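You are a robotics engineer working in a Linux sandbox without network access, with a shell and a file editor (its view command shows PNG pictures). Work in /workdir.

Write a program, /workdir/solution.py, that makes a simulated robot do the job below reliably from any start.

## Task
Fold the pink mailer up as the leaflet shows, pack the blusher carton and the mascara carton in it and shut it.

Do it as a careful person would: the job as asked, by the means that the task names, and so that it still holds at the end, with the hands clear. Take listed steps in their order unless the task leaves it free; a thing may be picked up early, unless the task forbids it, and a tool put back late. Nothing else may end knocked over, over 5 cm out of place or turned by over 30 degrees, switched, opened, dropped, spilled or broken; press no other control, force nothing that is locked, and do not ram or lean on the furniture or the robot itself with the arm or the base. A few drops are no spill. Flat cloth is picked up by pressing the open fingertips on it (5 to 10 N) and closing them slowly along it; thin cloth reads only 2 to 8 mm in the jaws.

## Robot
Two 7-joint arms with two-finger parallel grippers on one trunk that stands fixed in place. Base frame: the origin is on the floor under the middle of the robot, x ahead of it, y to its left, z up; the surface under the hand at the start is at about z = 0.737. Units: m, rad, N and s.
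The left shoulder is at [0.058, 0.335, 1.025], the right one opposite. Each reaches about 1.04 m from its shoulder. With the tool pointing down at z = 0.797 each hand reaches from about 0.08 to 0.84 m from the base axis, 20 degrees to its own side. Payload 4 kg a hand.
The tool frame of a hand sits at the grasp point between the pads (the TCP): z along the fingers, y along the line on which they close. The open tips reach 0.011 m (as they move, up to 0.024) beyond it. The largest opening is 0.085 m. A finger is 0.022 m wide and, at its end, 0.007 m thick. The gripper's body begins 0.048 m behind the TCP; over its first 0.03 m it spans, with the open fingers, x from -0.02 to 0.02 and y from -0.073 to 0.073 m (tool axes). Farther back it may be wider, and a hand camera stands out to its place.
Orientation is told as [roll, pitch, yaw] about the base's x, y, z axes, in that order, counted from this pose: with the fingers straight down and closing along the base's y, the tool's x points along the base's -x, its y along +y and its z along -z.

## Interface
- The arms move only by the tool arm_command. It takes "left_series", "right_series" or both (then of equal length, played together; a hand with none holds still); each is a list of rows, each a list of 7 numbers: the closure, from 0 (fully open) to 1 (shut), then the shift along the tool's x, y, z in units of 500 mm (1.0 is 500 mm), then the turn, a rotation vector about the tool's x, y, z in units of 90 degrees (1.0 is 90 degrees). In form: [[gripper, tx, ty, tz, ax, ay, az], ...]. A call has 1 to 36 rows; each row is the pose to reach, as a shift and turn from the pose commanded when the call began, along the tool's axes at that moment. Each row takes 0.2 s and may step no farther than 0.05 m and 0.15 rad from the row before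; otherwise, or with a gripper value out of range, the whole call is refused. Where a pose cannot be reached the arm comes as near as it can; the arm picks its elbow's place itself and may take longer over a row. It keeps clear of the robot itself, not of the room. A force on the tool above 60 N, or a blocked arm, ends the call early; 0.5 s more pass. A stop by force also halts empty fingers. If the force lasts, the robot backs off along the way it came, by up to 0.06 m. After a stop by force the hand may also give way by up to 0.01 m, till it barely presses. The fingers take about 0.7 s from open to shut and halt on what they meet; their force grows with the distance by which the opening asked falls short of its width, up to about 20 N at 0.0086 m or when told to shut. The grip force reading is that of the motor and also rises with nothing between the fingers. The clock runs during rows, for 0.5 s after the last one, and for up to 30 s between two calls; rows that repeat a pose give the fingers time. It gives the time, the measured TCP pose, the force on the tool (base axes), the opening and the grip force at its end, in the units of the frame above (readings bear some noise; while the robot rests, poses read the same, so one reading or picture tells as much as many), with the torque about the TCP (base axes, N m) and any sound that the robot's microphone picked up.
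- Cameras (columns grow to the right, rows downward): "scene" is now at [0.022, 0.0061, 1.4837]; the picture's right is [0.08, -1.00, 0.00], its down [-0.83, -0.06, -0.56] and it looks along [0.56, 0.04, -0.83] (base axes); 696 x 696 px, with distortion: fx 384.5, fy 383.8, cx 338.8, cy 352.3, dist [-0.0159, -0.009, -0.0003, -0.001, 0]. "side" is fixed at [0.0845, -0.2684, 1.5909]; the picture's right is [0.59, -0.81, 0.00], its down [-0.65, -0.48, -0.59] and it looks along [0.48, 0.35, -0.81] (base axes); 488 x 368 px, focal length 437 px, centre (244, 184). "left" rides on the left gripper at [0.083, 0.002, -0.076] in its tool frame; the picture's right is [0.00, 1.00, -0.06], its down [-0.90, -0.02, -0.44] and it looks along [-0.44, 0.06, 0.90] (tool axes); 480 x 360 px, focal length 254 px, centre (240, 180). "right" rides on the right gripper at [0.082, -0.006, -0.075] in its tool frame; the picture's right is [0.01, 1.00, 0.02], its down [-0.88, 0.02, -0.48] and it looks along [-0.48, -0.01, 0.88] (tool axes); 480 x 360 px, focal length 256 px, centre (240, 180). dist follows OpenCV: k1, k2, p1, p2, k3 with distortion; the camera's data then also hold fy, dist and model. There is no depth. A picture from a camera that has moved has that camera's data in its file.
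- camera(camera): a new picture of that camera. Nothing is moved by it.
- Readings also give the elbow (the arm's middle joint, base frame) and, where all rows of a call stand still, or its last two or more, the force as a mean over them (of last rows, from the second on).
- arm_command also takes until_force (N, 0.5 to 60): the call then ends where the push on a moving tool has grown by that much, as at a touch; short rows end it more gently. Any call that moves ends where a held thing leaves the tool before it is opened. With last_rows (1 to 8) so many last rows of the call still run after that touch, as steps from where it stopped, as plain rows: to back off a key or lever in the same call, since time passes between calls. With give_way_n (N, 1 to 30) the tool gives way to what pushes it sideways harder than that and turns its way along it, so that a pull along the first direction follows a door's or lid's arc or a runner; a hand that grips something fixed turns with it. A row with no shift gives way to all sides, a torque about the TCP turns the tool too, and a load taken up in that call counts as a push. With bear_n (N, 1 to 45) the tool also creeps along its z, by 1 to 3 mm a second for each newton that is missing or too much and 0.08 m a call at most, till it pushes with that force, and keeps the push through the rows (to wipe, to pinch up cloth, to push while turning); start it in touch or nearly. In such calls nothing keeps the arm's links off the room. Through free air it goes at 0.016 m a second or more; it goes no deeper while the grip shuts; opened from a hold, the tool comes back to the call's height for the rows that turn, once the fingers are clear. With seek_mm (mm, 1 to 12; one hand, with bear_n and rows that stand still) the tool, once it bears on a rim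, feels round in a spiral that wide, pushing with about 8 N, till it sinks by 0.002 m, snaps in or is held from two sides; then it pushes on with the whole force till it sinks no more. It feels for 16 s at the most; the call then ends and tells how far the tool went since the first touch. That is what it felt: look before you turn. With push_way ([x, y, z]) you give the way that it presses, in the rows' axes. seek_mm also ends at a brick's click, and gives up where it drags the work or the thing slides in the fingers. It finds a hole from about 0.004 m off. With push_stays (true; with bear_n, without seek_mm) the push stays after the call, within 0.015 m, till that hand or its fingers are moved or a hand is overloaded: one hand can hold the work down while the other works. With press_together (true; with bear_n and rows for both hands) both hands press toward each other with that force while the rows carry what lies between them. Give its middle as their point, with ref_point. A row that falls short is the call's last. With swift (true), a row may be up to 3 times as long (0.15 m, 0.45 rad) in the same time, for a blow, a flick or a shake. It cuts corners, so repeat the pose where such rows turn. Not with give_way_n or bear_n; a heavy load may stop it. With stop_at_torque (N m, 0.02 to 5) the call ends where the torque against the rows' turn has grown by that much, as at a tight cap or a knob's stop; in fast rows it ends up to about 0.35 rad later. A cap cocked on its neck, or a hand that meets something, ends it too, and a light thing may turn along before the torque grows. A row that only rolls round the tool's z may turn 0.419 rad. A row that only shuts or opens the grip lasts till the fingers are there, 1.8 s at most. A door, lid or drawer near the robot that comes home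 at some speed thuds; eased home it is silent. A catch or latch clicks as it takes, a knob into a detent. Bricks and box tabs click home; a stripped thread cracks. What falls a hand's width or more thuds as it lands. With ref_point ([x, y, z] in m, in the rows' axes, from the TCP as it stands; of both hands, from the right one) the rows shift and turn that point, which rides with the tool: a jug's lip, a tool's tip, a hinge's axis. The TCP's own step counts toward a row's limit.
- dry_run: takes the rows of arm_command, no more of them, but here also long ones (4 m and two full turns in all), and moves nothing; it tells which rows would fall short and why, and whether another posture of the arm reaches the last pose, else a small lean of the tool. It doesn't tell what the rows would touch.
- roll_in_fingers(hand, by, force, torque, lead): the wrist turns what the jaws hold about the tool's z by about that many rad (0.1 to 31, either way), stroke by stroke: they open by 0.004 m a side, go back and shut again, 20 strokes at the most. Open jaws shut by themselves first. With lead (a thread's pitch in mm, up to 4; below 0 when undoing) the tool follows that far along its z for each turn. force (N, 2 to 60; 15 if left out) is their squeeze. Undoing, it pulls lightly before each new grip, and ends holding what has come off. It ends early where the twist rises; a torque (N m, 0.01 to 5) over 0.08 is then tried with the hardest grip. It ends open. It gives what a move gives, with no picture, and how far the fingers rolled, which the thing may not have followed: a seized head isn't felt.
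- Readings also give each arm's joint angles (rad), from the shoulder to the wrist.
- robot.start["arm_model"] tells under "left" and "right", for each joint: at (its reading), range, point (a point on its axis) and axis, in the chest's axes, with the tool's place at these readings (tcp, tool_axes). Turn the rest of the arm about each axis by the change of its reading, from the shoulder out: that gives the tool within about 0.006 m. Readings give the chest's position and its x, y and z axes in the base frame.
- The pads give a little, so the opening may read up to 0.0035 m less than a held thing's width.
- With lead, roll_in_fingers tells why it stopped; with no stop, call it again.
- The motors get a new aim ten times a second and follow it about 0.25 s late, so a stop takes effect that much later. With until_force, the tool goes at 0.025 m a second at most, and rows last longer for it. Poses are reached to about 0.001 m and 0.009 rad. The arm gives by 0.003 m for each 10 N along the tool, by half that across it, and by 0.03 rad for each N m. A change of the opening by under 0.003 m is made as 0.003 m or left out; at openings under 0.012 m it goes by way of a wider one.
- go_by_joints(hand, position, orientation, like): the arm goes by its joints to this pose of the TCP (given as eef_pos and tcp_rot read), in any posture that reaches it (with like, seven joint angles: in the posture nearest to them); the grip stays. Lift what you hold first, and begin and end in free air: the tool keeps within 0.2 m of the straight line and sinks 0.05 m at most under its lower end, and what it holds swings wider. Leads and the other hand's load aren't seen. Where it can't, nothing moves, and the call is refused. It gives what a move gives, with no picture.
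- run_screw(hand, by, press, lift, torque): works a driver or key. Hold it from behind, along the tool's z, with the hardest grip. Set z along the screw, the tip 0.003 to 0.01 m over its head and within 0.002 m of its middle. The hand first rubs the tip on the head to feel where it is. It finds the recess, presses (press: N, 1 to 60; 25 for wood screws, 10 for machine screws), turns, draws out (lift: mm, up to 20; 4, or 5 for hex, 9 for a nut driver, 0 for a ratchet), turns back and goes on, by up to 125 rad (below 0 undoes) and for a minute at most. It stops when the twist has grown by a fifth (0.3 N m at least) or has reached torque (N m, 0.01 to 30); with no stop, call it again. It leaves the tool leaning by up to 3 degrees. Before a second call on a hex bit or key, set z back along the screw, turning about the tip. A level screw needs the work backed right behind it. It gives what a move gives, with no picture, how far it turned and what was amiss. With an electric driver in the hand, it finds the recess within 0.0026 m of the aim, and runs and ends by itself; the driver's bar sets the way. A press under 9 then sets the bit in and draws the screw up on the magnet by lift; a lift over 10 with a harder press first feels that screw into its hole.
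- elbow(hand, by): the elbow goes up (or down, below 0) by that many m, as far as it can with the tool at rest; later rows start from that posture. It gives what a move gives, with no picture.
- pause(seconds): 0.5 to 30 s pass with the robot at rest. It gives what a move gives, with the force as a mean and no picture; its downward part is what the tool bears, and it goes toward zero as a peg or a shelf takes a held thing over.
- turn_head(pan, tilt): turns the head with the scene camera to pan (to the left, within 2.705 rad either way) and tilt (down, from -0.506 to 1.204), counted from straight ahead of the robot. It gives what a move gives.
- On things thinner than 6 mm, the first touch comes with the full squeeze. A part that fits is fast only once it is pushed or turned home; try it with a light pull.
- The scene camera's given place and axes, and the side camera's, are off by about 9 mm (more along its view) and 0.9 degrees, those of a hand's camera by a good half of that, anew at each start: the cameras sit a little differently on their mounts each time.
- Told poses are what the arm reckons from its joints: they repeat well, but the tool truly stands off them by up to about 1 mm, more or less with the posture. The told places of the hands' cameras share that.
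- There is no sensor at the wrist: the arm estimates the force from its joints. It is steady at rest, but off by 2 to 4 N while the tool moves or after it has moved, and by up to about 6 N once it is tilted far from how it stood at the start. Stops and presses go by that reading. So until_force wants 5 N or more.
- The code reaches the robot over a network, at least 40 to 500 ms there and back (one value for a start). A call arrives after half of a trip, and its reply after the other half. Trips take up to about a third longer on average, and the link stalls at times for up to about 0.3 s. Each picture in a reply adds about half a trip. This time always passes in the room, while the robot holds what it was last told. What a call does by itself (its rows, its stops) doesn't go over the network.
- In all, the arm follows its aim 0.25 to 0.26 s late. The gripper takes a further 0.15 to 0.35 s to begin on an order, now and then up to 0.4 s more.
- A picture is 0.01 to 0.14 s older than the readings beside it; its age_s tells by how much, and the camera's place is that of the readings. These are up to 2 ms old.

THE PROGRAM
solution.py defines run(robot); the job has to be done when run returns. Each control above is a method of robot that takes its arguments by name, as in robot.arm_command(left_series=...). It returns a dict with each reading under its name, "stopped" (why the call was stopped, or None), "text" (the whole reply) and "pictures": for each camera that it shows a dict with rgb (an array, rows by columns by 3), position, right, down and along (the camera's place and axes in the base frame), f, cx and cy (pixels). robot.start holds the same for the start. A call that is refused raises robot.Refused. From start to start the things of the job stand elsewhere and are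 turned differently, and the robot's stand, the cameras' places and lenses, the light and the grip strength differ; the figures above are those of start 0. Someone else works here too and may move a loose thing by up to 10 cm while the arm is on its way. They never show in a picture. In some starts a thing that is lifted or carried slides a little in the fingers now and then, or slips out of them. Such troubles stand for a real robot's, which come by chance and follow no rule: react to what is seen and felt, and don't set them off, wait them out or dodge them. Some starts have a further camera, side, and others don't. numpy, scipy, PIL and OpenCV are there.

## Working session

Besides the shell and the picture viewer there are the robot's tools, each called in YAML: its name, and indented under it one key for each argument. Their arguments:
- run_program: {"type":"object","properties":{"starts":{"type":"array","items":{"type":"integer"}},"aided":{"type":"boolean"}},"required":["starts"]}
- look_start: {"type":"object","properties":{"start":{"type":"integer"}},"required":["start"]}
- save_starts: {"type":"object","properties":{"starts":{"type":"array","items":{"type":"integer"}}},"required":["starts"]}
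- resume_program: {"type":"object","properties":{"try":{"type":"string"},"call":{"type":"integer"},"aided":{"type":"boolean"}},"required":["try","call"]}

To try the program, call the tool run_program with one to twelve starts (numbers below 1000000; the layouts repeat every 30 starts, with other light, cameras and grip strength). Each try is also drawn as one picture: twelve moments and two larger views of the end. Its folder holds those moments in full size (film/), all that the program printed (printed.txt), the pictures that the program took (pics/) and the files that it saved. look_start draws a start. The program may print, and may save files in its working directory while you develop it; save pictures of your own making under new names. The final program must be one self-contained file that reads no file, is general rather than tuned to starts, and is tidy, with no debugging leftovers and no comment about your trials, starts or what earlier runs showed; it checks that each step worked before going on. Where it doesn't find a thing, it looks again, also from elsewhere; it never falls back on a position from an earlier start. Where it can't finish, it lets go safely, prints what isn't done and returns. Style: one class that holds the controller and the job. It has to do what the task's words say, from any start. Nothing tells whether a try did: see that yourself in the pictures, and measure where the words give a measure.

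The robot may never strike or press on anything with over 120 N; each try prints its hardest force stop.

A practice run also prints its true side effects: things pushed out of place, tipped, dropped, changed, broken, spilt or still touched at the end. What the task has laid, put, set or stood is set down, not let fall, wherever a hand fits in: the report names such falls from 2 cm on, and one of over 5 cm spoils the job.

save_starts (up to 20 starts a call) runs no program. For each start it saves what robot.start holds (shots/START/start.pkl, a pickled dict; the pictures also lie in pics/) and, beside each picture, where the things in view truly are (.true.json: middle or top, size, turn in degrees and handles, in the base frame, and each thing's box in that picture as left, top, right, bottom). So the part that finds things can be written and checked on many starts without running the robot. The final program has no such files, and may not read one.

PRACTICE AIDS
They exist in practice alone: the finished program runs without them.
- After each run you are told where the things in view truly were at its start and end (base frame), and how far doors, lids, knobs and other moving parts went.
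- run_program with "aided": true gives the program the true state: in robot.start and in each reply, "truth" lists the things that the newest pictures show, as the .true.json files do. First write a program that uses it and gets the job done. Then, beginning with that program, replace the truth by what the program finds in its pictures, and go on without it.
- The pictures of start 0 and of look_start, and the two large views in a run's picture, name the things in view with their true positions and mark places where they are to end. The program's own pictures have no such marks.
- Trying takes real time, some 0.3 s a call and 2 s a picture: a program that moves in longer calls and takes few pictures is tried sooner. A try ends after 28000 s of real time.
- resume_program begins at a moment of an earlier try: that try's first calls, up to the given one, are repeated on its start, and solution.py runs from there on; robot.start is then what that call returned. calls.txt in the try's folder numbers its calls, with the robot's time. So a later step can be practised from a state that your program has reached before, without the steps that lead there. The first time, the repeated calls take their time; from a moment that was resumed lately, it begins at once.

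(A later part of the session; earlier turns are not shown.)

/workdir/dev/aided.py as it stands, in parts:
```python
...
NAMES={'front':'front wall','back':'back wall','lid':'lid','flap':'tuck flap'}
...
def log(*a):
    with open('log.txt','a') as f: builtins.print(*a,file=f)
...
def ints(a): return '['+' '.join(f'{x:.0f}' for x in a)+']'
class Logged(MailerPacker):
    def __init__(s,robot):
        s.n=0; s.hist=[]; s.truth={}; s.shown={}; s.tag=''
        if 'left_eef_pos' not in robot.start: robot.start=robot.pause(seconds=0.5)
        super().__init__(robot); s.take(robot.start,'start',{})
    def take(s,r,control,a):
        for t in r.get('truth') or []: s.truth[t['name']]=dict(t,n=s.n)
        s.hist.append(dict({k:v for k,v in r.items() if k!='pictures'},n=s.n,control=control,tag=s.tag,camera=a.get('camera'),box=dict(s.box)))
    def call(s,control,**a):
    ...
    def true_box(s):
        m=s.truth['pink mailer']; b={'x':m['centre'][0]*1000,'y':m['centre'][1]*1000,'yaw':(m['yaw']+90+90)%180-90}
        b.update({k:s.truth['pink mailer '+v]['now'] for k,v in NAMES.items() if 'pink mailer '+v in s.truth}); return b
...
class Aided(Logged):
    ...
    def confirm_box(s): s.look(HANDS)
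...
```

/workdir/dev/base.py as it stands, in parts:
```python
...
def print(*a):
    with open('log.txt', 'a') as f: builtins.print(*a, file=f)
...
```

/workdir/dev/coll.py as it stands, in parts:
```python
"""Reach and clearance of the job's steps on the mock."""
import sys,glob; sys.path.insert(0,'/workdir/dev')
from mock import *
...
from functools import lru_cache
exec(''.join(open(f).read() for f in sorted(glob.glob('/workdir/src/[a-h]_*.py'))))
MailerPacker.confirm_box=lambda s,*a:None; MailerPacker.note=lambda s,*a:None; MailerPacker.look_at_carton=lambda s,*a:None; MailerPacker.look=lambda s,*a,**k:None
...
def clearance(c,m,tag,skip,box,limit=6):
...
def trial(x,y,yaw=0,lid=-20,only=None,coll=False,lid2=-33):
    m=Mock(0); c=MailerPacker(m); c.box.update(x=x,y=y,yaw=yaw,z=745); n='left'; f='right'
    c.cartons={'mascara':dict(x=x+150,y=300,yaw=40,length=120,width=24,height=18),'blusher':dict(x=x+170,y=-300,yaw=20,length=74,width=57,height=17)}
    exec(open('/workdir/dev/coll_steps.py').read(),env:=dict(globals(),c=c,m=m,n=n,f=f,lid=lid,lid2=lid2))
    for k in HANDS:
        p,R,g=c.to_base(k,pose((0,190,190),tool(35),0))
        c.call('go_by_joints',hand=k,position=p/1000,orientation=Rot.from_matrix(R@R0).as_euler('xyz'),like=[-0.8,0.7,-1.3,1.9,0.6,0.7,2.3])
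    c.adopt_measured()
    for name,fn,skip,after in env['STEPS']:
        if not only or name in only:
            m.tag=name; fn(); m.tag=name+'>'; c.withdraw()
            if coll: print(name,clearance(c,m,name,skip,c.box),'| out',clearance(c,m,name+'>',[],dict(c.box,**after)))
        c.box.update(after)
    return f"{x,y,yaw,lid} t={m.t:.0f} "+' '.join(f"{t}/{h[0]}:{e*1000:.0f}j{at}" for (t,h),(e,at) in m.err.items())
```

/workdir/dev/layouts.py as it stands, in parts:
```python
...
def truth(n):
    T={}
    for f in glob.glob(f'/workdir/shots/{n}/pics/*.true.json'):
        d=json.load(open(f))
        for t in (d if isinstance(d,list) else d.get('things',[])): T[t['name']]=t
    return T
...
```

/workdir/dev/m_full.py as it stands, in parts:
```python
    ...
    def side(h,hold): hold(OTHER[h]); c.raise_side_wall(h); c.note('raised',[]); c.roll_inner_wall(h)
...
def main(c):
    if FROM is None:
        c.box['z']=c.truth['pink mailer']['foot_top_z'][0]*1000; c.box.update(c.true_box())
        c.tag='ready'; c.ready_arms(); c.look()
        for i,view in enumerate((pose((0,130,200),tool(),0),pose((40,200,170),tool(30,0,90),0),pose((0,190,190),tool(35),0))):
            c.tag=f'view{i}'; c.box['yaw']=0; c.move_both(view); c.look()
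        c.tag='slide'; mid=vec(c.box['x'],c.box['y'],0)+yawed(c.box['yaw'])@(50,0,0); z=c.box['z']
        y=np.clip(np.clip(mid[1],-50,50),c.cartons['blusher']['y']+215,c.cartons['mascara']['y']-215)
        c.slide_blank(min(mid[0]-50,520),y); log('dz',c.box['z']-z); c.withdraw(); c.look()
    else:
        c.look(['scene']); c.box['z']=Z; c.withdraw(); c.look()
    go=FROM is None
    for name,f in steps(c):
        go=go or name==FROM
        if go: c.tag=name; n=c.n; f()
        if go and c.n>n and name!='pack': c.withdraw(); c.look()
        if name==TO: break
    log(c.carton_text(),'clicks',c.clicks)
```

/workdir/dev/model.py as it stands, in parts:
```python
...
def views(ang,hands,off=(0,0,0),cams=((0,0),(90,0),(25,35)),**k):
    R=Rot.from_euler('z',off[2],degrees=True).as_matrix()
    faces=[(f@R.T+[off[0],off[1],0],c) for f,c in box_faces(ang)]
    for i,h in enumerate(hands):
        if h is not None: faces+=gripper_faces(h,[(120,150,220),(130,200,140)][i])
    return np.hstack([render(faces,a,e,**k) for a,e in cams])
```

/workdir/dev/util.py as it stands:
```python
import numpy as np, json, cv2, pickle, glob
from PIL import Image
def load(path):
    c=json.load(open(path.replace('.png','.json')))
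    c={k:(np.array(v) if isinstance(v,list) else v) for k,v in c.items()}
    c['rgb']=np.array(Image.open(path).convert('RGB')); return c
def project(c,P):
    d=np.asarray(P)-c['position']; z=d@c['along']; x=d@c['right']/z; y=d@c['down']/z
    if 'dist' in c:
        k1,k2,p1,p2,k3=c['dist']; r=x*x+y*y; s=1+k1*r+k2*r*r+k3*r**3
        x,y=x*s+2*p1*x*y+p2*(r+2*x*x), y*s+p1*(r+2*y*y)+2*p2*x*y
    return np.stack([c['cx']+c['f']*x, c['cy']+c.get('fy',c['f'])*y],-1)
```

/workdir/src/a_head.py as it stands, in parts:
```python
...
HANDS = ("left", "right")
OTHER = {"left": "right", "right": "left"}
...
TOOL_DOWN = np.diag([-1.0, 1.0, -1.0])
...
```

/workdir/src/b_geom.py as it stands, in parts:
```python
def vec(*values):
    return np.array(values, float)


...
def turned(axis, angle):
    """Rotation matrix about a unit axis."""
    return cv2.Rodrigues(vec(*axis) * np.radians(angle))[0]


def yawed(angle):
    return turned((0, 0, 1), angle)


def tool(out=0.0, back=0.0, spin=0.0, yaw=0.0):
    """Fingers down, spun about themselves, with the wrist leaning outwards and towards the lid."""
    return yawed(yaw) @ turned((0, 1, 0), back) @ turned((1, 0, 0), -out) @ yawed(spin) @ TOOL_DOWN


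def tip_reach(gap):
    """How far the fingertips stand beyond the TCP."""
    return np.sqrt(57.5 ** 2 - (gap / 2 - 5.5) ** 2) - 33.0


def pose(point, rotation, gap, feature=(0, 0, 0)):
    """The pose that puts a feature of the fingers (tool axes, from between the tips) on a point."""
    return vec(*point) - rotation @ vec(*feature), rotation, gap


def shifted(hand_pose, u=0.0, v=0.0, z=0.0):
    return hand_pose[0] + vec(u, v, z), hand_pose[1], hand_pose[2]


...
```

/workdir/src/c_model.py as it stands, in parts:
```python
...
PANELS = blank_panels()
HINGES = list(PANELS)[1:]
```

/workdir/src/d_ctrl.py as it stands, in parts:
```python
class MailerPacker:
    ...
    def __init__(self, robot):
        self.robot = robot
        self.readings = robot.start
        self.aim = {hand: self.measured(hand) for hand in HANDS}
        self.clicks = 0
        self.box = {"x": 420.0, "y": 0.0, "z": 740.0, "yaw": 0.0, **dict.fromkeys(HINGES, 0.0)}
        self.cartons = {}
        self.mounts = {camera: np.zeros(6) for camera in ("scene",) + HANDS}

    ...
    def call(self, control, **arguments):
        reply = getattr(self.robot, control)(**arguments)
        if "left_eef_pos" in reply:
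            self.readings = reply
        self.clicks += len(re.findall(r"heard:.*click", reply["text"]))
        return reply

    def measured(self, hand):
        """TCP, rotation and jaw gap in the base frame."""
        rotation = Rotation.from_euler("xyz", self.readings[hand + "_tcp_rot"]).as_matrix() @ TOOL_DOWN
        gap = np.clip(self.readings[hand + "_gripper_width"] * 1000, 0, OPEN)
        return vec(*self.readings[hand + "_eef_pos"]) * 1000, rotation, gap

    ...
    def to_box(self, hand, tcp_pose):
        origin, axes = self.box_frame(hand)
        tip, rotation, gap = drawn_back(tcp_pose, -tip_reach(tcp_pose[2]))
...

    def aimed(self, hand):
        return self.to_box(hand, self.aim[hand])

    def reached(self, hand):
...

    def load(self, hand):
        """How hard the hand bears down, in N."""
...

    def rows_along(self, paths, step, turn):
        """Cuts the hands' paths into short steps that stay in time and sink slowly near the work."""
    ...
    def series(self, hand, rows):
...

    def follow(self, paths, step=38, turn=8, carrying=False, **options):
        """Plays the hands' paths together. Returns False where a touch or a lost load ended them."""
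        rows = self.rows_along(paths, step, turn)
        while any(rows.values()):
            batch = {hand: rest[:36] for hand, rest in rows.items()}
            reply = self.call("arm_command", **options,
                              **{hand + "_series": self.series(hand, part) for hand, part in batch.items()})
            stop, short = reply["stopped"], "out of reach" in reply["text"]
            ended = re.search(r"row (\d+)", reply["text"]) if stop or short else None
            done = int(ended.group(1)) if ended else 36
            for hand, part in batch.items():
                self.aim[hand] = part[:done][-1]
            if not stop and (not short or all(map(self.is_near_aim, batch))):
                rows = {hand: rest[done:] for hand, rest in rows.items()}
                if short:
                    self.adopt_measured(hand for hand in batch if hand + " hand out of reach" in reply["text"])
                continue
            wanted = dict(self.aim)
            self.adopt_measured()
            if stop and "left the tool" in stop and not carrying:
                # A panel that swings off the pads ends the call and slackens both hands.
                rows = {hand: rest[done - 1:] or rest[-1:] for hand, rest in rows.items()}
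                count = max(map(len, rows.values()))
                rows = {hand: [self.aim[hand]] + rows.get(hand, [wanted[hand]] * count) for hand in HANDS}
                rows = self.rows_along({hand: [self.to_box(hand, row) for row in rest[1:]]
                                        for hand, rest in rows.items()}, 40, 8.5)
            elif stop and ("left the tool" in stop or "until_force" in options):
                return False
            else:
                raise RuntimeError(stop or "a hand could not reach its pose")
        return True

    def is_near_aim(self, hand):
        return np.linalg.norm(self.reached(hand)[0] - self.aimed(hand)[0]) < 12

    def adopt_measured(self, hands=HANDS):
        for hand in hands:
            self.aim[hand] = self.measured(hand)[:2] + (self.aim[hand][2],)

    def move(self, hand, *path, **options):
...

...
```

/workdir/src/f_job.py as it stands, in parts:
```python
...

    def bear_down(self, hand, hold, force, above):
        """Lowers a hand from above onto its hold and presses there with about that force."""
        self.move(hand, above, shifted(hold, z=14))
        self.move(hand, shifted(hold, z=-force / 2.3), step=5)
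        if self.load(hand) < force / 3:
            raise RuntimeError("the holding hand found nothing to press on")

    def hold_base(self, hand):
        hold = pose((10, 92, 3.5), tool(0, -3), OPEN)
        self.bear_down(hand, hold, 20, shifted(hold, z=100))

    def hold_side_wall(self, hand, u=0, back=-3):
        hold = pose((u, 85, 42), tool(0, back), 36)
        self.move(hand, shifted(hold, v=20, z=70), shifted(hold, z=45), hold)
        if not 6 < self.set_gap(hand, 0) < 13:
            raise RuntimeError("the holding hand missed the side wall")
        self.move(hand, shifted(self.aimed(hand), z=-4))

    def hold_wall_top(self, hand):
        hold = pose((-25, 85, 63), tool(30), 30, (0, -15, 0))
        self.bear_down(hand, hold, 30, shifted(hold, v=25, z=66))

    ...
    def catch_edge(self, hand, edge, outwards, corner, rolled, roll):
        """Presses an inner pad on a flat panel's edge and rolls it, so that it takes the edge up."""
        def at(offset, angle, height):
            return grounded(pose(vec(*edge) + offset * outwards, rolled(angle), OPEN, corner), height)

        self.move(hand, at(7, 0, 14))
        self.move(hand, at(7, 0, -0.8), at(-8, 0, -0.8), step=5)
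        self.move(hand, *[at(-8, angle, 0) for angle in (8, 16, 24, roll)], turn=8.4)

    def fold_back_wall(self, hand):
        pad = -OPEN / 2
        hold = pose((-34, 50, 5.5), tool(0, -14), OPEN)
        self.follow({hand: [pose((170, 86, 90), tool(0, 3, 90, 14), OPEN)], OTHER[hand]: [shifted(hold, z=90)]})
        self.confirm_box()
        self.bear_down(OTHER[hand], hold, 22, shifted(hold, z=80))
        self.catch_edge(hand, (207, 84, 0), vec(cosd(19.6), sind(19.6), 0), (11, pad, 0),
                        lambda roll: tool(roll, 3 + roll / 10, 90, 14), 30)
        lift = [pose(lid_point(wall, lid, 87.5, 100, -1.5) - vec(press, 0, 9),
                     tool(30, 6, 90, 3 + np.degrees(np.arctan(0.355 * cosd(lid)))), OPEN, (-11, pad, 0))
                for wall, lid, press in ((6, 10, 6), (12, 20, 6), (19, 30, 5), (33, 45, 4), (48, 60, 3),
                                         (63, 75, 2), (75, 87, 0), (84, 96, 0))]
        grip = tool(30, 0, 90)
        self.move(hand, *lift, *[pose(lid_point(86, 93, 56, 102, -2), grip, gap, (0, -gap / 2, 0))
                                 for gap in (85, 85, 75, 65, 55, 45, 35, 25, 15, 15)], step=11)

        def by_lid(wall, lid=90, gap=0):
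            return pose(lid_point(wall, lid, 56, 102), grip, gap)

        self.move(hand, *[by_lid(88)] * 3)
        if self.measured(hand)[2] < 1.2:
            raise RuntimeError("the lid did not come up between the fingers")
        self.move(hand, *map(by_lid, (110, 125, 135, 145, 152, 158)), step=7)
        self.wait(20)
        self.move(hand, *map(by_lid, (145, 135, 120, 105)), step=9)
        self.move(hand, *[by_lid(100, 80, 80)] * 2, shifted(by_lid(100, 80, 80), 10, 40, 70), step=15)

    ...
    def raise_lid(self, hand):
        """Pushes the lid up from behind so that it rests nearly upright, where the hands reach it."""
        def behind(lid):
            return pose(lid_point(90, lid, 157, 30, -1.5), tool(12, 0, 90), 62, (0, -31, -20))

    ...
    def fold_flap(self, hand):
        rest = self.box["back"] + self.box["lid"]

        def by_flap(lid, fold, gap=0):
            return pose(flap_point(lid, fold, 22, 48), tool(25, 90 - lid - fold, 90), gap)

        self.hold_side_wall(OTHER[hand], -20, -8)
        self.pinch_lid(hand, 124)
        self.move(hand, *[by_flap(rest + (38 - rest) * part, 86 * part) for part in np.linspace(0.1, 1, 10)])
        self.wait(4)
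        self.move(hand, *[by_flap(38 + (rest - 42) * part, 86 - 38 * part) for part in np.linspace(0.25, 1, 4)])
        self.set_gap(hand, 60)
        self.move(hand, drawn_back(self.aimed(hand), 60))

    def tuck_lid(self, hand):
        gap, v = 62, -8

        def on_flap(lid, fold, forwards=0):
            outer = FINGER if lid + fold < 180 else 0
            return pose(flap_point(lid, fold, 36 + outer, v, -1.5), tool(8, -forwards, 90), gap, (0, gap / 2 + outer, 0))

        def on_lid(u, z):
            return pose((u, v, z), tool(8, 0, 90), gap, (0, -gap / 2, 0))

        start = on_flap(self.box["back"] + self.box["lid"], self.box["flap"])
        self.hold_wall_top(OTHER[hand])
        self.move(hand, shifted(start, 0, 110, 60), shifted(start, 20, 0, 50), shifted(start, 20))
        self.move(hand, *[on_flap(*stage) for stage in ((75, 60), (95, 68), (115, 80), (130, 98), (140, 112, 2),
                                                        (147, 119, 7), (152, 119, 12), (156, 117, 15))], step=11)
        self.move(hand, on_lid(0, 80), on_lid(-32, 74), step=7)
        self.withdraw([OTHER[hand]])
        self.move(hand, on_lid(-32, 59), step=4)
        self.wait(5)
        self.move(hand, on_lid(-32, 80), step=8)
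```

View /workdir/v/a.png

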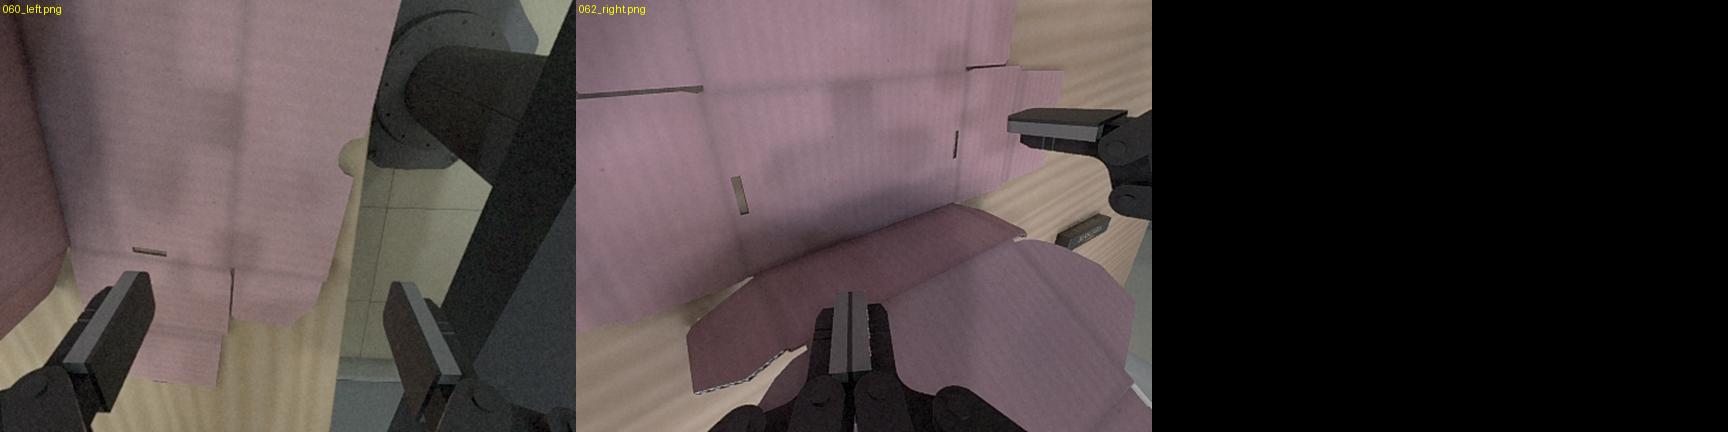

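```bash
cd /workdir
python - <<'EOF'
p='/workdir/src/f_job.py'; s=open(p).read()
old=s[s.index("    def bear_down"):s.index("    def hold_base")]
s=s.replace(old,'''    def press(self, hands, spot, force):
        """Presses down on a spot from just above it; a stretched arm gives more and has to go deeper."""
        self.follow(dict.fromkeys(hands, [shifted(spot, z=-force / 2.5)]), step=5)
        if min(map(self.load, hands)) < force / 4:
            raise RuntimeError("a hand found nothing to press on")
        missing = {hand: force - self.load(hand) for hand in hands if self.load(hand) < force - 3}
        if missing:
            self.follow({hand: [shifted(self.aimed(hand), z=-missing[hand] / 1.7)] for hand in missing}, step=5)

    def bear_down(self, hand, hold, force, above):
        self.move(hand, above)
        self.confirm_box()
        self.move(hand, shifted(hold, z=14))
        self.press([hand], hold, force)

''')
s=s.replace('''        self.confirm_box()
        self.bear_down(OTHER''','''        self.bear_down(OTHER''')
s=s.replace('''        self.move(hand, shifted(hold, v=20, z=70), shifted(hold, z=45), hold)
''','''        self.move(hand, shifted(hold, v=20, z=70), shifted(hold, z=45))
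        self.confirm_box()
        self.move(hand, hold)
''').replace("hold = pose((-25, 85, 63), tool(30), 30, (0, -15, 0))","hold = pose((-30, 85.5, 63), tool(30), 30, (0, -15, 0))")
s=s.replace('''        self.move(hand, at(7, 0, -0.8), at(-8, 0, -0.8), step=5)
''','''        self.move(hand, at(7, 0, -0.5), at(-8, 0, -0.5), step=5)
        if (self.reached(hand)[0] - at(0, 0, 0)[0]) @ outwards > 3.5:
            # The pad has met the table's own edge.
            self.move(hand, at(12, 0, -0.5), at(12, 0, 2), at(-8, 0, 2), step=5)
''')
s=s.replace("tool(12, 0, 90), 62, (0, -31, -20))","tool(12, -10, 90), 62, (0, -31, -20))")
s=s.replace('''self.box["lid"], self.box["flap"])''','''self.box["lid"], self.box["flap"], 10)''').replace("((75, 60), (95, 68)","((75, 60, 5), (95, 68)")
s=s.replace('''on_lid(0, 80), on_lid(-32, 74), step=7)''','''on_lid(0, 80), on_lid(-25, 88), step=7)''').replace("self.move(hand, on_lid(-32, 59), step=4)","self.move(hand, on_lid(-30, 72), on_lid(-31, 58), step=4)")
s=s.replace("by_flap(38 + (rest - 42) * part, 86 - 38 * part)","by_flap(38 + 15 * part, 86 - 38 * part)")
open(p,'w').write(s)

p='/workdir/src/d_ctrl.py'; s=open(p).read()
old=s[s.index("    def follow("):s.index("    def adopt_measured")]
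s=s.replace(old,'''    def follow(self, paths, step=38, turn=8, carrying=False, **options):
        """Plays the hands' paths together. Returns False where a touch or a lost load ended them."""
        rows = self.rows_along(paths, step, turn)
        while any(rows.values()):
            batch = {hand: rest[:36] for hand, rest in rows.items()}
            reply = self.call("arm_command", **options,
                              **{hand + "_series": self.series(hand, part) for hand, part in batch.items()})
            stop = reply["stopped"]
            short = [hand for hand in batch if hand + " hand out of reach" in reply["text"]]
            ended = re.search(r"row (\\d+)", reply["text"]) if stop or short else None
            done = int(ended.group(1)) if ended else 36
            self.aim.update({hand: part[:done][-1] for hand, part in batch.items()})
            rows = {hand: rest[done:] for hand, rest in rows.items()}
            if stop:
                rows = {hand: [self.aim[hand]] + rows.get(hand, []) for hand in HANDS}
                self.adopt_measured(HANDS)
                # A panel that swings off the pads also counts as a lost load and slackens both hands.
                lost = "left the tool" in stop
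                if lost and carrying or "as was asked" in stop:
                    return False
                if not lost:
                    raise RuntimeError(stop)
            elif short:
                missed = max(np.linalg.norm(self.reached(hand)[0] - self.aimed(hand)[0]) for hand in short)
                self.adopt_measured(short)
                if missed > 15:
                    raise RuntimeError("a hand could not reach its pose")
            if (stop or short) and any(rows.values()):
                rows = self.rows_along({hand: [self.to_box(hand, row) for row in rest]
                                        for hand, rest in rows.items()}, 40, 8.5)
        return True

''')
open(p,'w').write(s)
EOF
cat > src/c_vision.py <<'EOF'


def box_faces(box, eye):
    """Of each panel of the mailer the face that is turned to the eye, in the base frame."""
    frames, faces = {None: (yawed(box["yaw"]), vec(box["x"], box["y"], box["z"]))}, []
    for name, (parent, hinge, axis, outline) in PANELS.items():
        axes, origin = frames[parent]
        fold = turned(axis, box.get(name, 0.0))
        axes, origin = frames[name] = axes @ fold, origin + axes @ (hinge - fold @ hinge)
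        face = origin + outline @ axes[:, :2].T
        facing = np.clip((eye - face[0]) @ axes[:, 2] / 15, -1, 1)
        faces.append(face + axes[:, 2] * 1.5 * (1 + facing))
    return faces


def carton_faces(carton, eye=None):
    corners = vec((1, 1), (-1, 1), (-1, -1), (1, -1)) * (carton["length"] / 2, carton["width"] / 2)
    foot = vec(carton["x"], carton["y"], carton["z"]) + corners @ yawed(carton["yaw"])[:, :2].T
    top = foot + (0, 0, carton["height"])
    return [top] + [vec(foot[i - 1], foot[i], top[i], top[i - 1]) for i in range(4)]


def camera_frame(view, mounts):
    """The camera's place and axes, corrected for how it sits on its mount."""
    error = vec(*[mounts[view["camera"], i] for i in range(6)])
    axes = vec(view["right"], view["down"], view["along"])
    return vec(*view["position"]) * 1000 + error[:3] @ axes, turned(error[3:], 1) @ axes


def lens(view):
    return (vec((view["f"], 0, view["cx"]), (0, view.get("fy", view["f"]), view["cy"]), (0, 0, 1)),
            vec(*view.get("dist", [0] * 5)))


def project(view, mounts, points):
    """Pixels and depths of points of the base frame."""
    eye, axes = camera_frame(view, mounts)
    local = (points - eye) @ axes.T
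    rays = local / np.maximum(local[:, 2:], 10)
    matrix, (k1, k2, p1, p2, k3) = lens(view)
    x, y = rays[:, 0], rays[:, 1]
    r2 = np.minimum(x * x + y * y, 2.0)
    radial = 1 + r2 * (k1 + r2 * (k2 + r2 * k3))
    bent = np.c_[x * radial + 2 * p1 * x * y + p2 * (r2 + 2 * x * x), y * radial + p1 * (r2 + 2 * y * y) + 2 * p2 * x * y]
    return bent * matrix.diagonal()[:2] + matrix[:2, 2], local[:, 2]


def on_plane(view, mounts, pixels, height):
    """Where the rays through pixels meet a level plane."""
    eye, axes = camera_frame(view, mounts)
    flat = cv2.undistortPoints(np.reshape(pixels, (-1, 1, 2)).astype(float), *lens(view))[:, 0]
    rays = np.c_[flat, np.ones(len(flat))] @ axes
    return eye + rays * (height - eye[2]) / np.minimum(rays[:, 2:], -0.05)


def outlines(view, shape, state):
    faces = shape(state, vec(*view["position"]) * 1000)
    return np.split(project(view, state, np.vstack(faces))[0], np.cumsum([len(face) for face in faces[:-1]]))


def filled(view, polygons, scale=1):
    mask = np.zeros(np.multiply(view["rgb"].shape[:2], scale), np.uint8)
    for polygon in polygons:
        cv2.fillPoly(mask, [np.round(polygon * scale * 8).astype(np.int32)], 1, shift=3)
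    return mask


def sampled(image, pixels, order=1):
    return map_coordinates(image, [pixels[..., 1], pixels[..., 0]], order=order)


def log_colours(view, blur=0.8):
    return np.moveaxis(np.log(cv2.GaussianBlur(np.float32(view["rgb"]), (0, 0), blur) + 6), 2, 0)


def silhouette(view, polygons):
    """Points on the rim of the polygons' union, as weights of the corners, and the normals there."""
    corners = np.vstack(polygons)
    weights, normals, first = [], [], 0
    for polygon in polygons:
        sense = np.sign(cv2.contourArea(np.float32(polygon), True))
        for i in range(len(polygon)):
            j = (i + 1) % len(polygon)
            edge = polygon[j] - polygon[i]
            count = min(60, round(np.linalg.norm(edge) / 4))
            if count:
                part = np.zeros((count, len(corners)))
                part[:, first + j] = (np.arange(count) + 0.5) / count
                part[:, first + i] = 1 - part[:, first + j]
                weights.append(part)
                normals += [sense * vec(edge[1], -edge[0]) / np.linalg.norm(edge)] * count
        first += len(polygon)
    weights, normals = np.vstack(weights), np.array(normals)
    probes = (weights @ corners)[:, None] + normals[:, None] * vec(-4, -1.5, 1, 2.5, 4)[:, None]
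    covered = sampled(filled(view, polygons, 2), probes * 2, 0)
    keep = (covered[:, 1] > 0) & ~covered[:, 2:].any(1) & sampled(view["clear"], probes, 0).all(1)
    return weights[keep], normals[keep]


def edge_offsets(view, points, normals, reach):
    """How far along each normal the view's evidence falls off, and whether it clearly does."""
    steps = np.arange(-reach - 3, reach + 3.1, 0.5)
    line = points[:, None] + normals[:, None] * steps[:, None]
    across = normals[:, None, ::-1] * (1.5, -1.5)
    profile = np.mean([sampled(view["evidence"], line + side * across) for side in (-1, 0, 1)], axis=0)
    windows = np.lib.stride_tricks.sliding_window_view(profile, 13, axis=1)
    clipped = np.clip(windows, 0, 1)
    fall = clipped[..., :6].mean(2) - clipped[..., 7:].mean(2)
    fall *= sampled(view["clear"], line[:, 12:], 0)
    best = np.arange(len(points)), (fall * (1 - 0.4 * abs(steps[6:-6]) / reach)).argmax(1)
    slope = np.maximum(-np.diff(windows[best], axis=1), 0) ** 2 + 1e-9
    return steps[6:-6][best[1]] + slope @ np.arange(-2.75, 3, 0.5) / slope.sum(1), fall[best] > 0.35


def fit(views, shape, start, spreads, reaches=(14, 9, 6, 4, 3, 3)):
    """Moves the values named in spreads till the shape's rim lies on the edges seen in the views.

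    Returns the new state and the share of the rim that found its edge.
    """
    state, keys = dict(start), list(spreads)
    stiffness = 1 / vec(*spreads.values()) ** 2
    for reach in reaches:
        matrix = np.diag(stiffness)
        pull = stiffness * [start[key] - state[key] for key in keys]
        matched = [False]
        for view in views:
            polygons = outlines(view, shape, state)
            weights, normals = silhouette(view, polygons)
            points = weights @ np.vstack(polygons)
            offsets, found = edge_offsets(view, points, normals, reach)
            slopes = np.column_stack([
                ((weights @ np.vstack(outlines(view, shape, {**state, key: state[key] + 0.05})) - points) * normals).sum(1)
                for key in keys]) / 0.05
            trust = found / (1 + (offsets / (0.5 * reach)) ** 2) ** 2 / 4
            matrix += slopes.T @ (slopes * trust[:, None])
            pull += slopes.T @ (offsets * trust)
            matched += list(found & (abs(offsets) < 2.5))
        for key, change in zip(keys, np.linalg.solve(matrix, pull)):
            state[key] += change
    return state, np.mean(matched)


def agreement(views, shape, state):
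    """How much evidence the shape covers, less what it covers in vain, in square centimetres."""
    total = 0.0
    for view in views:
        covered = (filled(view, outlines(view, shape, state)) & view["clear"]) > 0
        pixel = np.linalg.norm(vec(*view["position"]) * 1000 - (state["x"], state["y"], state["z"])) / view["f"]
        total += (2 * np.clip(view["evidence"][covered], 0, 1) - 1).sum() * pixel ** 2 / 100
    return total / len(views)


def pinkness(view):
    red, green, blue = log_colours(view)
    return red + blue - 2 * green


def mark_pink(view, state):
    """Scales the view's pinkness so that the mailer reads 1 and the table round it 0."""
    pink, mask = pinkness(view), filled(view, outlines(view, box_faces, state))
    inside = pink[(mask & view["clear"]) > 0]
    around = pink[(cv2.dilate(mask, np.ones((61, 61), np.uint8)) & ~mask & view["clear"]) > 0]
    low = np.median(around) if around.size else 0.0
    high = np.median(inside) if inside.size else 0.0
    view["evidence"] = (pink - low) / max(high - low, 0.15)


def locate_box(view, state):
    """Searches the whole picture for the mailer as it is folded now, at any turn."""
    pink = pinkness(view)[::2, ::2]
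    pink = np.clip(pink, np.median(pink), np.percentile(pink, 99.8))
    for _ in range(2):
        found = []
        for yaw in range(-66, 67, 6):
            mask = filled(view, outlines(view, box_faces, {**state, "yaw": yaw}))[::2, ::2]
            left, top, width, height = cv2.boundingRect(cv2.dilate(mask, np.ones((11, 11), np.uint8)))
            match = cv2.matchTemplate(pink, np.float32(mask[top:top + height, left:left + width]), cv2.TM_CCOEFF_NORMED)
            _, score, _, corner = cv2.minMaxLoc(match)
            found.append((score, yaw, 2 * (corner[0] - left), 2 * (corner[1] - top)))
        _, yaw, *shift = max(found)
        pixel = project(view, state, vec((state["x"], state["y"], state["z"])))[0] + shift
        x, y, _ = on_plane(view, state, pixel, state["z"])[0]
        state = {**state, "x": np.clip(x, 200, 750), "y": np.clip(y, -400, 400), "yaw": yaw}
    return state


def clear_of_hands(view, mounts, hands):
    """Mask of the pixels that the hands and forearms, given as (TCP, rotation, gap, elbow), leave free."""
    clear = np.ones(view["rgb"].shape[:2], np.uint8)
    for hand, (tcp, rotation, gap, elbow) in hands.items():
        balls = [(0, side * (gap / 2 + y), tip_reach(gap) - z, radius) for side in (1, -1)
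                 for y, z, radius in ((3, 6, 14), (4, 20, 14), (8, 34, 17), (16, 52, 23), (25, 75, 26))]
        if hand != view["camera"]:
            balls += [(83, 0, -76, 28), (55, 0, -150, 48), (0, 45, -70, 25), (0, -45, -70, 25)]
            balls += [(0, 0, -z, 54) for z in range(100, 340, 30)]
            balls += [(*point, 58) for point in np.linspace((0, 0, -310), rotation.T @ (elbow - tcp), 10)]
        balls = np.array(balls)
        pixels, depths = project(view, mounts, tcp + balls[:, :3] @ rotation.T)
        for pixel, depth, radius in zip(pixels, depths, balls[:, 3]):
            if depth > 1.5 * radius:
                cv2.circle(clear, tuple(map(int, pixel)), int(view["f"] * radius / depth) + 2, 0, -1)
    return clear
EOF
cat > dev/vdata.py <<'EOF'
"""Looks saved by runs, with the truth."""
import sys,glob,pickle,os,time; sys.path.insert(0,'/workdir/dev')
from util import load
exec(''.join(open(f).read() for f in sorted(glob.glob('/workdir/src/[a-h]_*.py'))))
_a=open('/workdir/dev/aided.py').read(); exec(_a[:_a.index('class Logged')])
def true_state(T):
    m=T['pink mailer']; b={'x':m['centre'][0]*1000,'y':m['centre'][1]*1000,'z':(m['centre'][2]+sum(m['foot_top_z']))/3*1000-1.5,'yaw':(m['yaw']+180)%180-90,**dict.fromkeys(HINGES,0.)}
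    b.update({k:T['pink mailer '+v]['now'] for k,v in NAMES.items() if 'pink mailer '+v in T}); return b
def hands_of(r):
    return {h:(vec(*r[h+'_eef_pos'])*1000,Rotation.from_euler('xyz',r[h+'_tcp_rot']).as_matrix()@TOOL_DOWN,np.clip(r[h+'_gripper_width']*1000,0,85),vec(*r[h+'_elbow'])*1000) for h in HANDS}
ZERO={(c,i):0. for c in ('scene','left','right') for i in range(6)}
def looks(d):
    H=pickle.load(open(d+'/hist.pkl','rb')); files=[f for f in sorted(glob.glob(d+'/pics/*.png')) if not os.path.basename(f).startswith('000')]
    out=[]; T={}; prev=None
    for r in H:
        for t in r.get('truth') or []: T[t['name']]=t
        if 'left_eef_pos' in r: rd=r
        if r['control']=='camera':
            f=files.pop(0); assert r['camera'] in f,(f,r['camera'])
            if prev!='camera' or any(r['camera'] in g for g in out[-1]['files']): out.append(dict(tag=r['tag'],n=r['n'],files=[],readings=rd,box=r['box']))
            out[-1]['files'].append(f); out[-1]['T']=dict(T)
            if T: out[-1]['truth']=true_state(T)
        prev=r['control']
    return out
def views_of(L,mounts=ZERO):
    vs=[dict(load(f),camera=f.split('_')[-1][:-4]) for f in L['files']]
    for v in vs: v['clear']=clear_of_hands(v,mounts,hands_of(L['readings']))
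    return vs
def overlay(v,shape,state,S=2,size=(300,240),ev=False):
    im=(255*(v['rgb']/255)**0.7).astype(np.uint8) if not ev else np.repeat(np.uint8(np.clip(v['evidence']*160+50,0,255))[...,None],3,2)
    im[v['clear']==0,2]=200; P=outlines(v,shape,state); w,n=silhouette(v,P); pts=w@np.vstack(P)
    im=cv2.resize(im,None,fx=S,fy=S,interpolation=cv2.INTER_CUBIC)
    for p in pts: cv2.circle(im,tuple(np.round((p+0.5)*S*8-4).astype(int).tolist()),8,(0,255,0),-1,cv2.LINE_AA,3)
    V=np.vstack(P); c=np.clip((V.min(0)+V.max(0))/2-np.array(size)/2,0,np.array(v['rgb'].shape[1::-1])-size).astype(int)*S
    return im[c[1]:c[1]+size[1]*S,c[0]:c[0]+size[0]*S]
def sheet(ims,cols,path='/workdir/v/a.png'):
    ims=ims+[ims[0]*0]*(-len(ims)%cols); cv2.imwrite(path,np.vstack([np.hstack(ims[i:i+cols]) for i in range(0,len(ims),cols)])[...,::-1])
def f1(a): return '['+' '.join(f'{x:.1f}' for x in a)+']'
EOF
cat > /tmp/t.py <<'EOF'
import sys; sys.path.insert(0,'/workdir/dev')
from vdata import *
K=('x','y','z','yaw'); ims=[]
SP={(c,i):(7 if c=='scene' else 4) if i<3 else (0.7 if c=='scene' else 0.4) for c,i in ZERO}
for d in sorted(glob.glob('/workdir/runs/034*')):
    L=looks(d); t=time.time(); vs=views_of(L[0]); tr=L[0]['truth']
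    s=locate_box(vs[0],{**ZERO,'x':420,'y':0,'z':740,'yaw':0}); print(d[-7:],'coarse',f1(s[k]-tr[k] for k in K))
    for v in vs: mark_pink(v,s)
    s,q=fit(vs[:1],box_faces,s,dict(x=30,y=30,yaw=10)); 
    s,q=fit(vs,box_faces,s,{**dict(x=30,y=30,z=10,yaw=10),**SP}); print('  ready',f1(s[k]-tr[k] for k in K),round(q,2))
    vs=[v for l in L[1:4] for v in views_of(l)]
    for v in vs: mark_pink(v,s)
    for sp,z in ((dict(z=10),s['z']),({},tr['z'])):
        s2,q=fit(vs,box_faces,{**s,**ZERO,'z':z},{**dict(x=30,y=30,yaw=10),**sp,**SP}); print('  calib',f1(s2[k]-tr[k] for k in K),round(q,2),*[f1(s2[c,i] for i in range(6)) for c in ('scene',)+HANDS],f'{time.time()-t:.1f}s')
    pickle.dump(s2,open(f'/workdir/v/cal_{d.split("/")[-1]}.pkl','wb'))
    if d[-1] in '23': ims+=[overlay(v,box_faces,s2,2,(320,300)) for v in (vs[6],vs[4],vs[8])]
sheet(ims,3)
EOF
python /tmp/t.py
```

```text
start13 coarse [0.4 14.2 0.8 0.0]
  ready [-2.0 -2.4 5.0 -0.2] 0.98
  calib [-0.5 0.5 -0.3 0.1] 0.98 [4.6 -2.5 10.8 0.4 -0.4 0.8] [-0.1 -4.6 -2.5 -0.2 -0.7 -0.3] [3.1 0.1 8.7 0.3 0.0 -0.1] 1.4s
  calib [-0.5 0.4 0.0 0.1] 0.98 [4.6 -2.6 10.5 0.4 -0.4 0.8] [0.1 -4.3 -2.7 -0.2 -0.7 -0.3] [3.0 0.2 8.4 0.3 -0.0 -0.1] 2.2s
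start16 coarse [0.9 -1.6 6.2 -1.0]
  ready [-0.8 -4.1 3.1 0.1] 0.99
  calib [0.3 -0.8 -1.2 0.2] 0.98 [1.0 0.6 0.9 0.1 0.3 0.0] [3.6 -0.9 1.8 0.1 -0.7 0.0] [1.2 -1.3 8.7 0.1 0.1 -0.2] 1.3s
  calib [0.2 -0.7 0.0 0.2] 0.98 [1.0 0.5 -0.1 0.0 0.3 0.1] [3.5 -0.5 0.8 0.0 -0.7 0.1] [1.1 -0.9 8.0 0.1 -0.0 -0.1] 2.0s
_start2 coarse [-17.4 2.8 4.8 1.0]
  ready [0.1 -2.1 1.4 0.1] 0.99
  calib [-0.4 0.5 -0.5 0.4] 0.98 [3.3 -5.5 -11.8 -0.2 -0.2 0.8] [2.2 -3.4 -1.9 0.2 -0.0 -0.1] [-1.6 0.3 15.7 -0.2 -0.6 0.3] 1.3s
  calib [-0.4 0.4 0.0 0.4] 0.98 [3.3 -5.6 -12.2 -0.2 -0.2 0.7] [1.9 -3.2 -2.3 0.2 -0.0 -0.1] [-1.6 0.4 15.2 -0.3 -0.6 0.3] 2.0s
_start8 coarse [9.8 -0.3 4.2 -3.0]
  ready [-4.4 -0.2 4.3 -0.3] 1.0
  calib [-1.4 0.5 -0.7 -0.4] 0.98 [-1.6 2.6 9.2 0.7 -0.1 0.0] [-1.7 -1.4 8.5 0.2 -0.4 0.0] [-1.2 0.1 4.8 -0.1 0.1 0.1] 1.3s
  calib [-1.4 0.6 0.0 -0.4] 0.98 [-1.7 2.4 8.7 0.7 -0.1 0.0] [-1.4 -1.1 8.0 0.2 -0.4 0.0] [-1.2 0.1 4.3 -0.1 0.1 0.1] 2.0s
```

View /workdir/v/a.png

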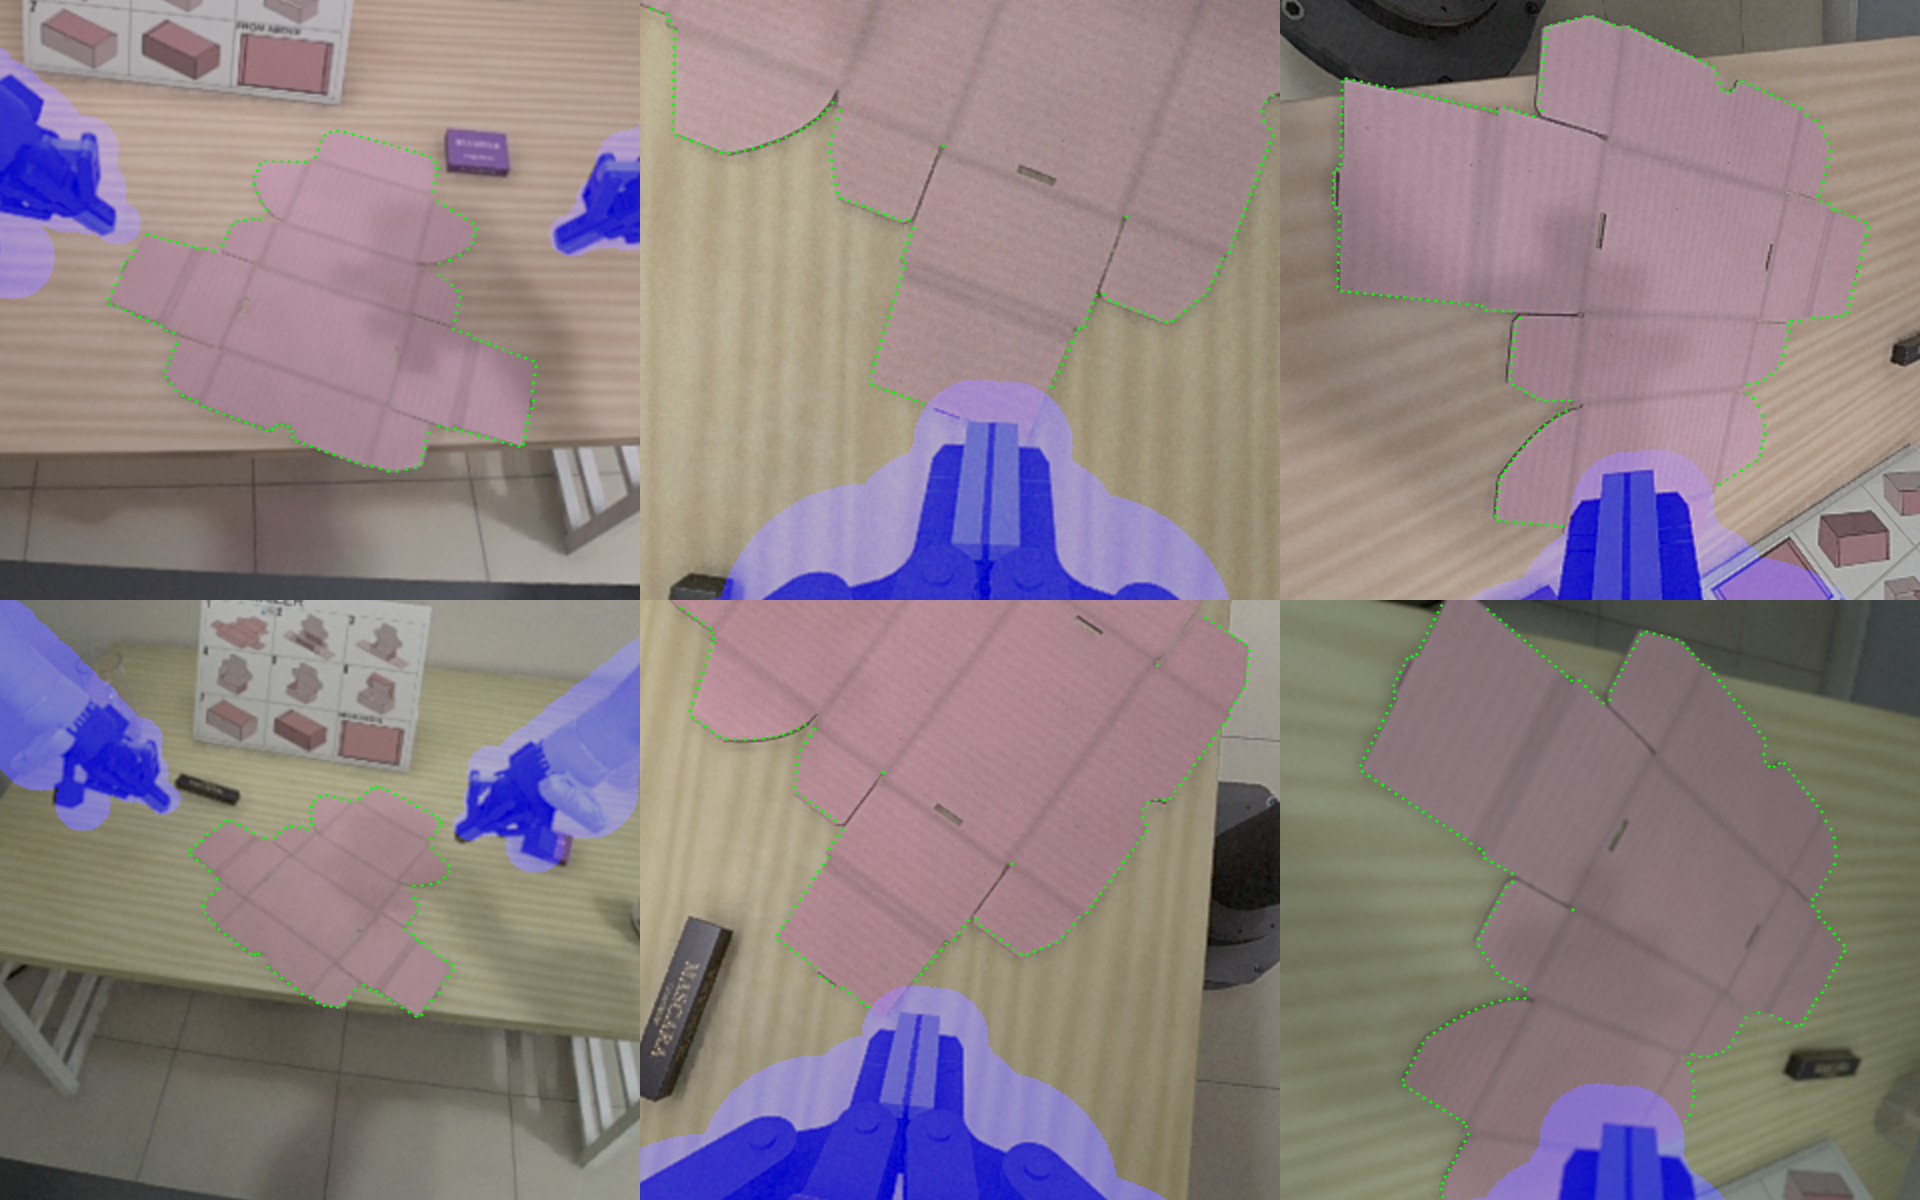

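```bash
cd /workdir && cat >> src/c_vision.py <<'EOF'


def track_box(views, state, changed, loose):
    """Fits the mailer's place and its loose folds; the changed folds are first searched for at all angles."""
    place = {"x": 30, "y": 30, "yaw": 10}
    for view in views:
        mark_pink(view, state)
    state, _ = fit(views, box_faces, state, place, (20, 14, 9, 6))
    for _ in range(2):
        for hinge in changed:
            lowest_angle = -72 if hinge == "lid" else -48 if "ear" in hinge else 0
            angles = [state[hinge], *range(lowest_angle, 103, 6)]
            scores = [agreement(views, box_faces, {**state, hinge: angle}) - abs(angle - changed[hinge]) / 90
                      for angle in angles]
            state[hinge] = angles[np.argmax(scores)]
        state, share = fit(views, box_faces, state, {**place, **dict.fromkeys(loose, 4)}, (9, 6, 4, 3))
    return state, share
EOF
cat > /tmp/t.py <<'EOF'
import sys; sys.path.insert(0,'/workdir/dev')
from vdata import *
K=('x','y','yaw'); ims=[]
for d in sorted(glob.glob('/workdir/runs/034*')):
    L=looks(d); s=pickle.load(open(f'/workdir/v/cal_{d.split("/")[-1]}.pkl','rb')); near='left' if L[5]['box']['y']>0 else 'right'; far=OTHER[near]; print(d)
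    ears=lambda h:{h+' front ear':85,h+' back ear':85}; side=lambda h:{h+' outer':90,h+' top':92,h+' inner':87}
    E={'back':{'back':87,'lid':-28,'left back ear':-26,'right back ear':-26},'front':{'front':88,'left front ear':-20,'right front ear':-20},'ears1':ears(near),'ears2':ears(far),'square':{'front':89,'back':89},'side1':side(far),'side2':side(near),'wing1':{near+' wing':92},'wing2':{far+' wing':92},'flap':{'lid':-33,'flap':48},'tuck':{'lid':91,'flap':88}}
    for l in L[4:]:
        if len(l['files'])<3: continue
        t=time.time(); vs=views_of(l,s); tr=l['truth']; e=E.get(l['tag'],{})
        if l['tag'] in('slide','out'): s.update({k:l['box'][k] for k in K})
        s.update(e); tray=min(s['left outer'],s['right outer'])>80
        if tray: s.update(front=89,back=89)
        loose=[k for k in HINGES if k in('lid','flap') or 'wing' in k or (not tray and ('front' in k or 'back' in k))]
        s,q=track_box(vs,s,e,loose)
        print(' ',l['tag'],f1(s[k]-tr[k] for k in K),f'q{q:.2f}',' '.join(f'{short(k)}:{s[k]:.0f}/{tr[k]:.0f}' for k in HINGES if abs(s[k]-tr[k])>3),f'{time.time()-t:.1f}s')
        if d.endswith('16') and l['tag'] in('ears2','flap'): ims+=[overlay(v,box_faces,s,2,(320,280)) for v in vs]
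sheet(ims,3)
EOF
python /tmp/t.py
```

```text
/workdir/runs/034_start13Traceback (most recent call last):
  File "/tmp/t.py", line 12, in <module>
    s.update(e); tray=min(s['left outer'],s['right outer'])>80
                          ~^^^^^^^^^^^^^^
KeyError: 'left outer'
```

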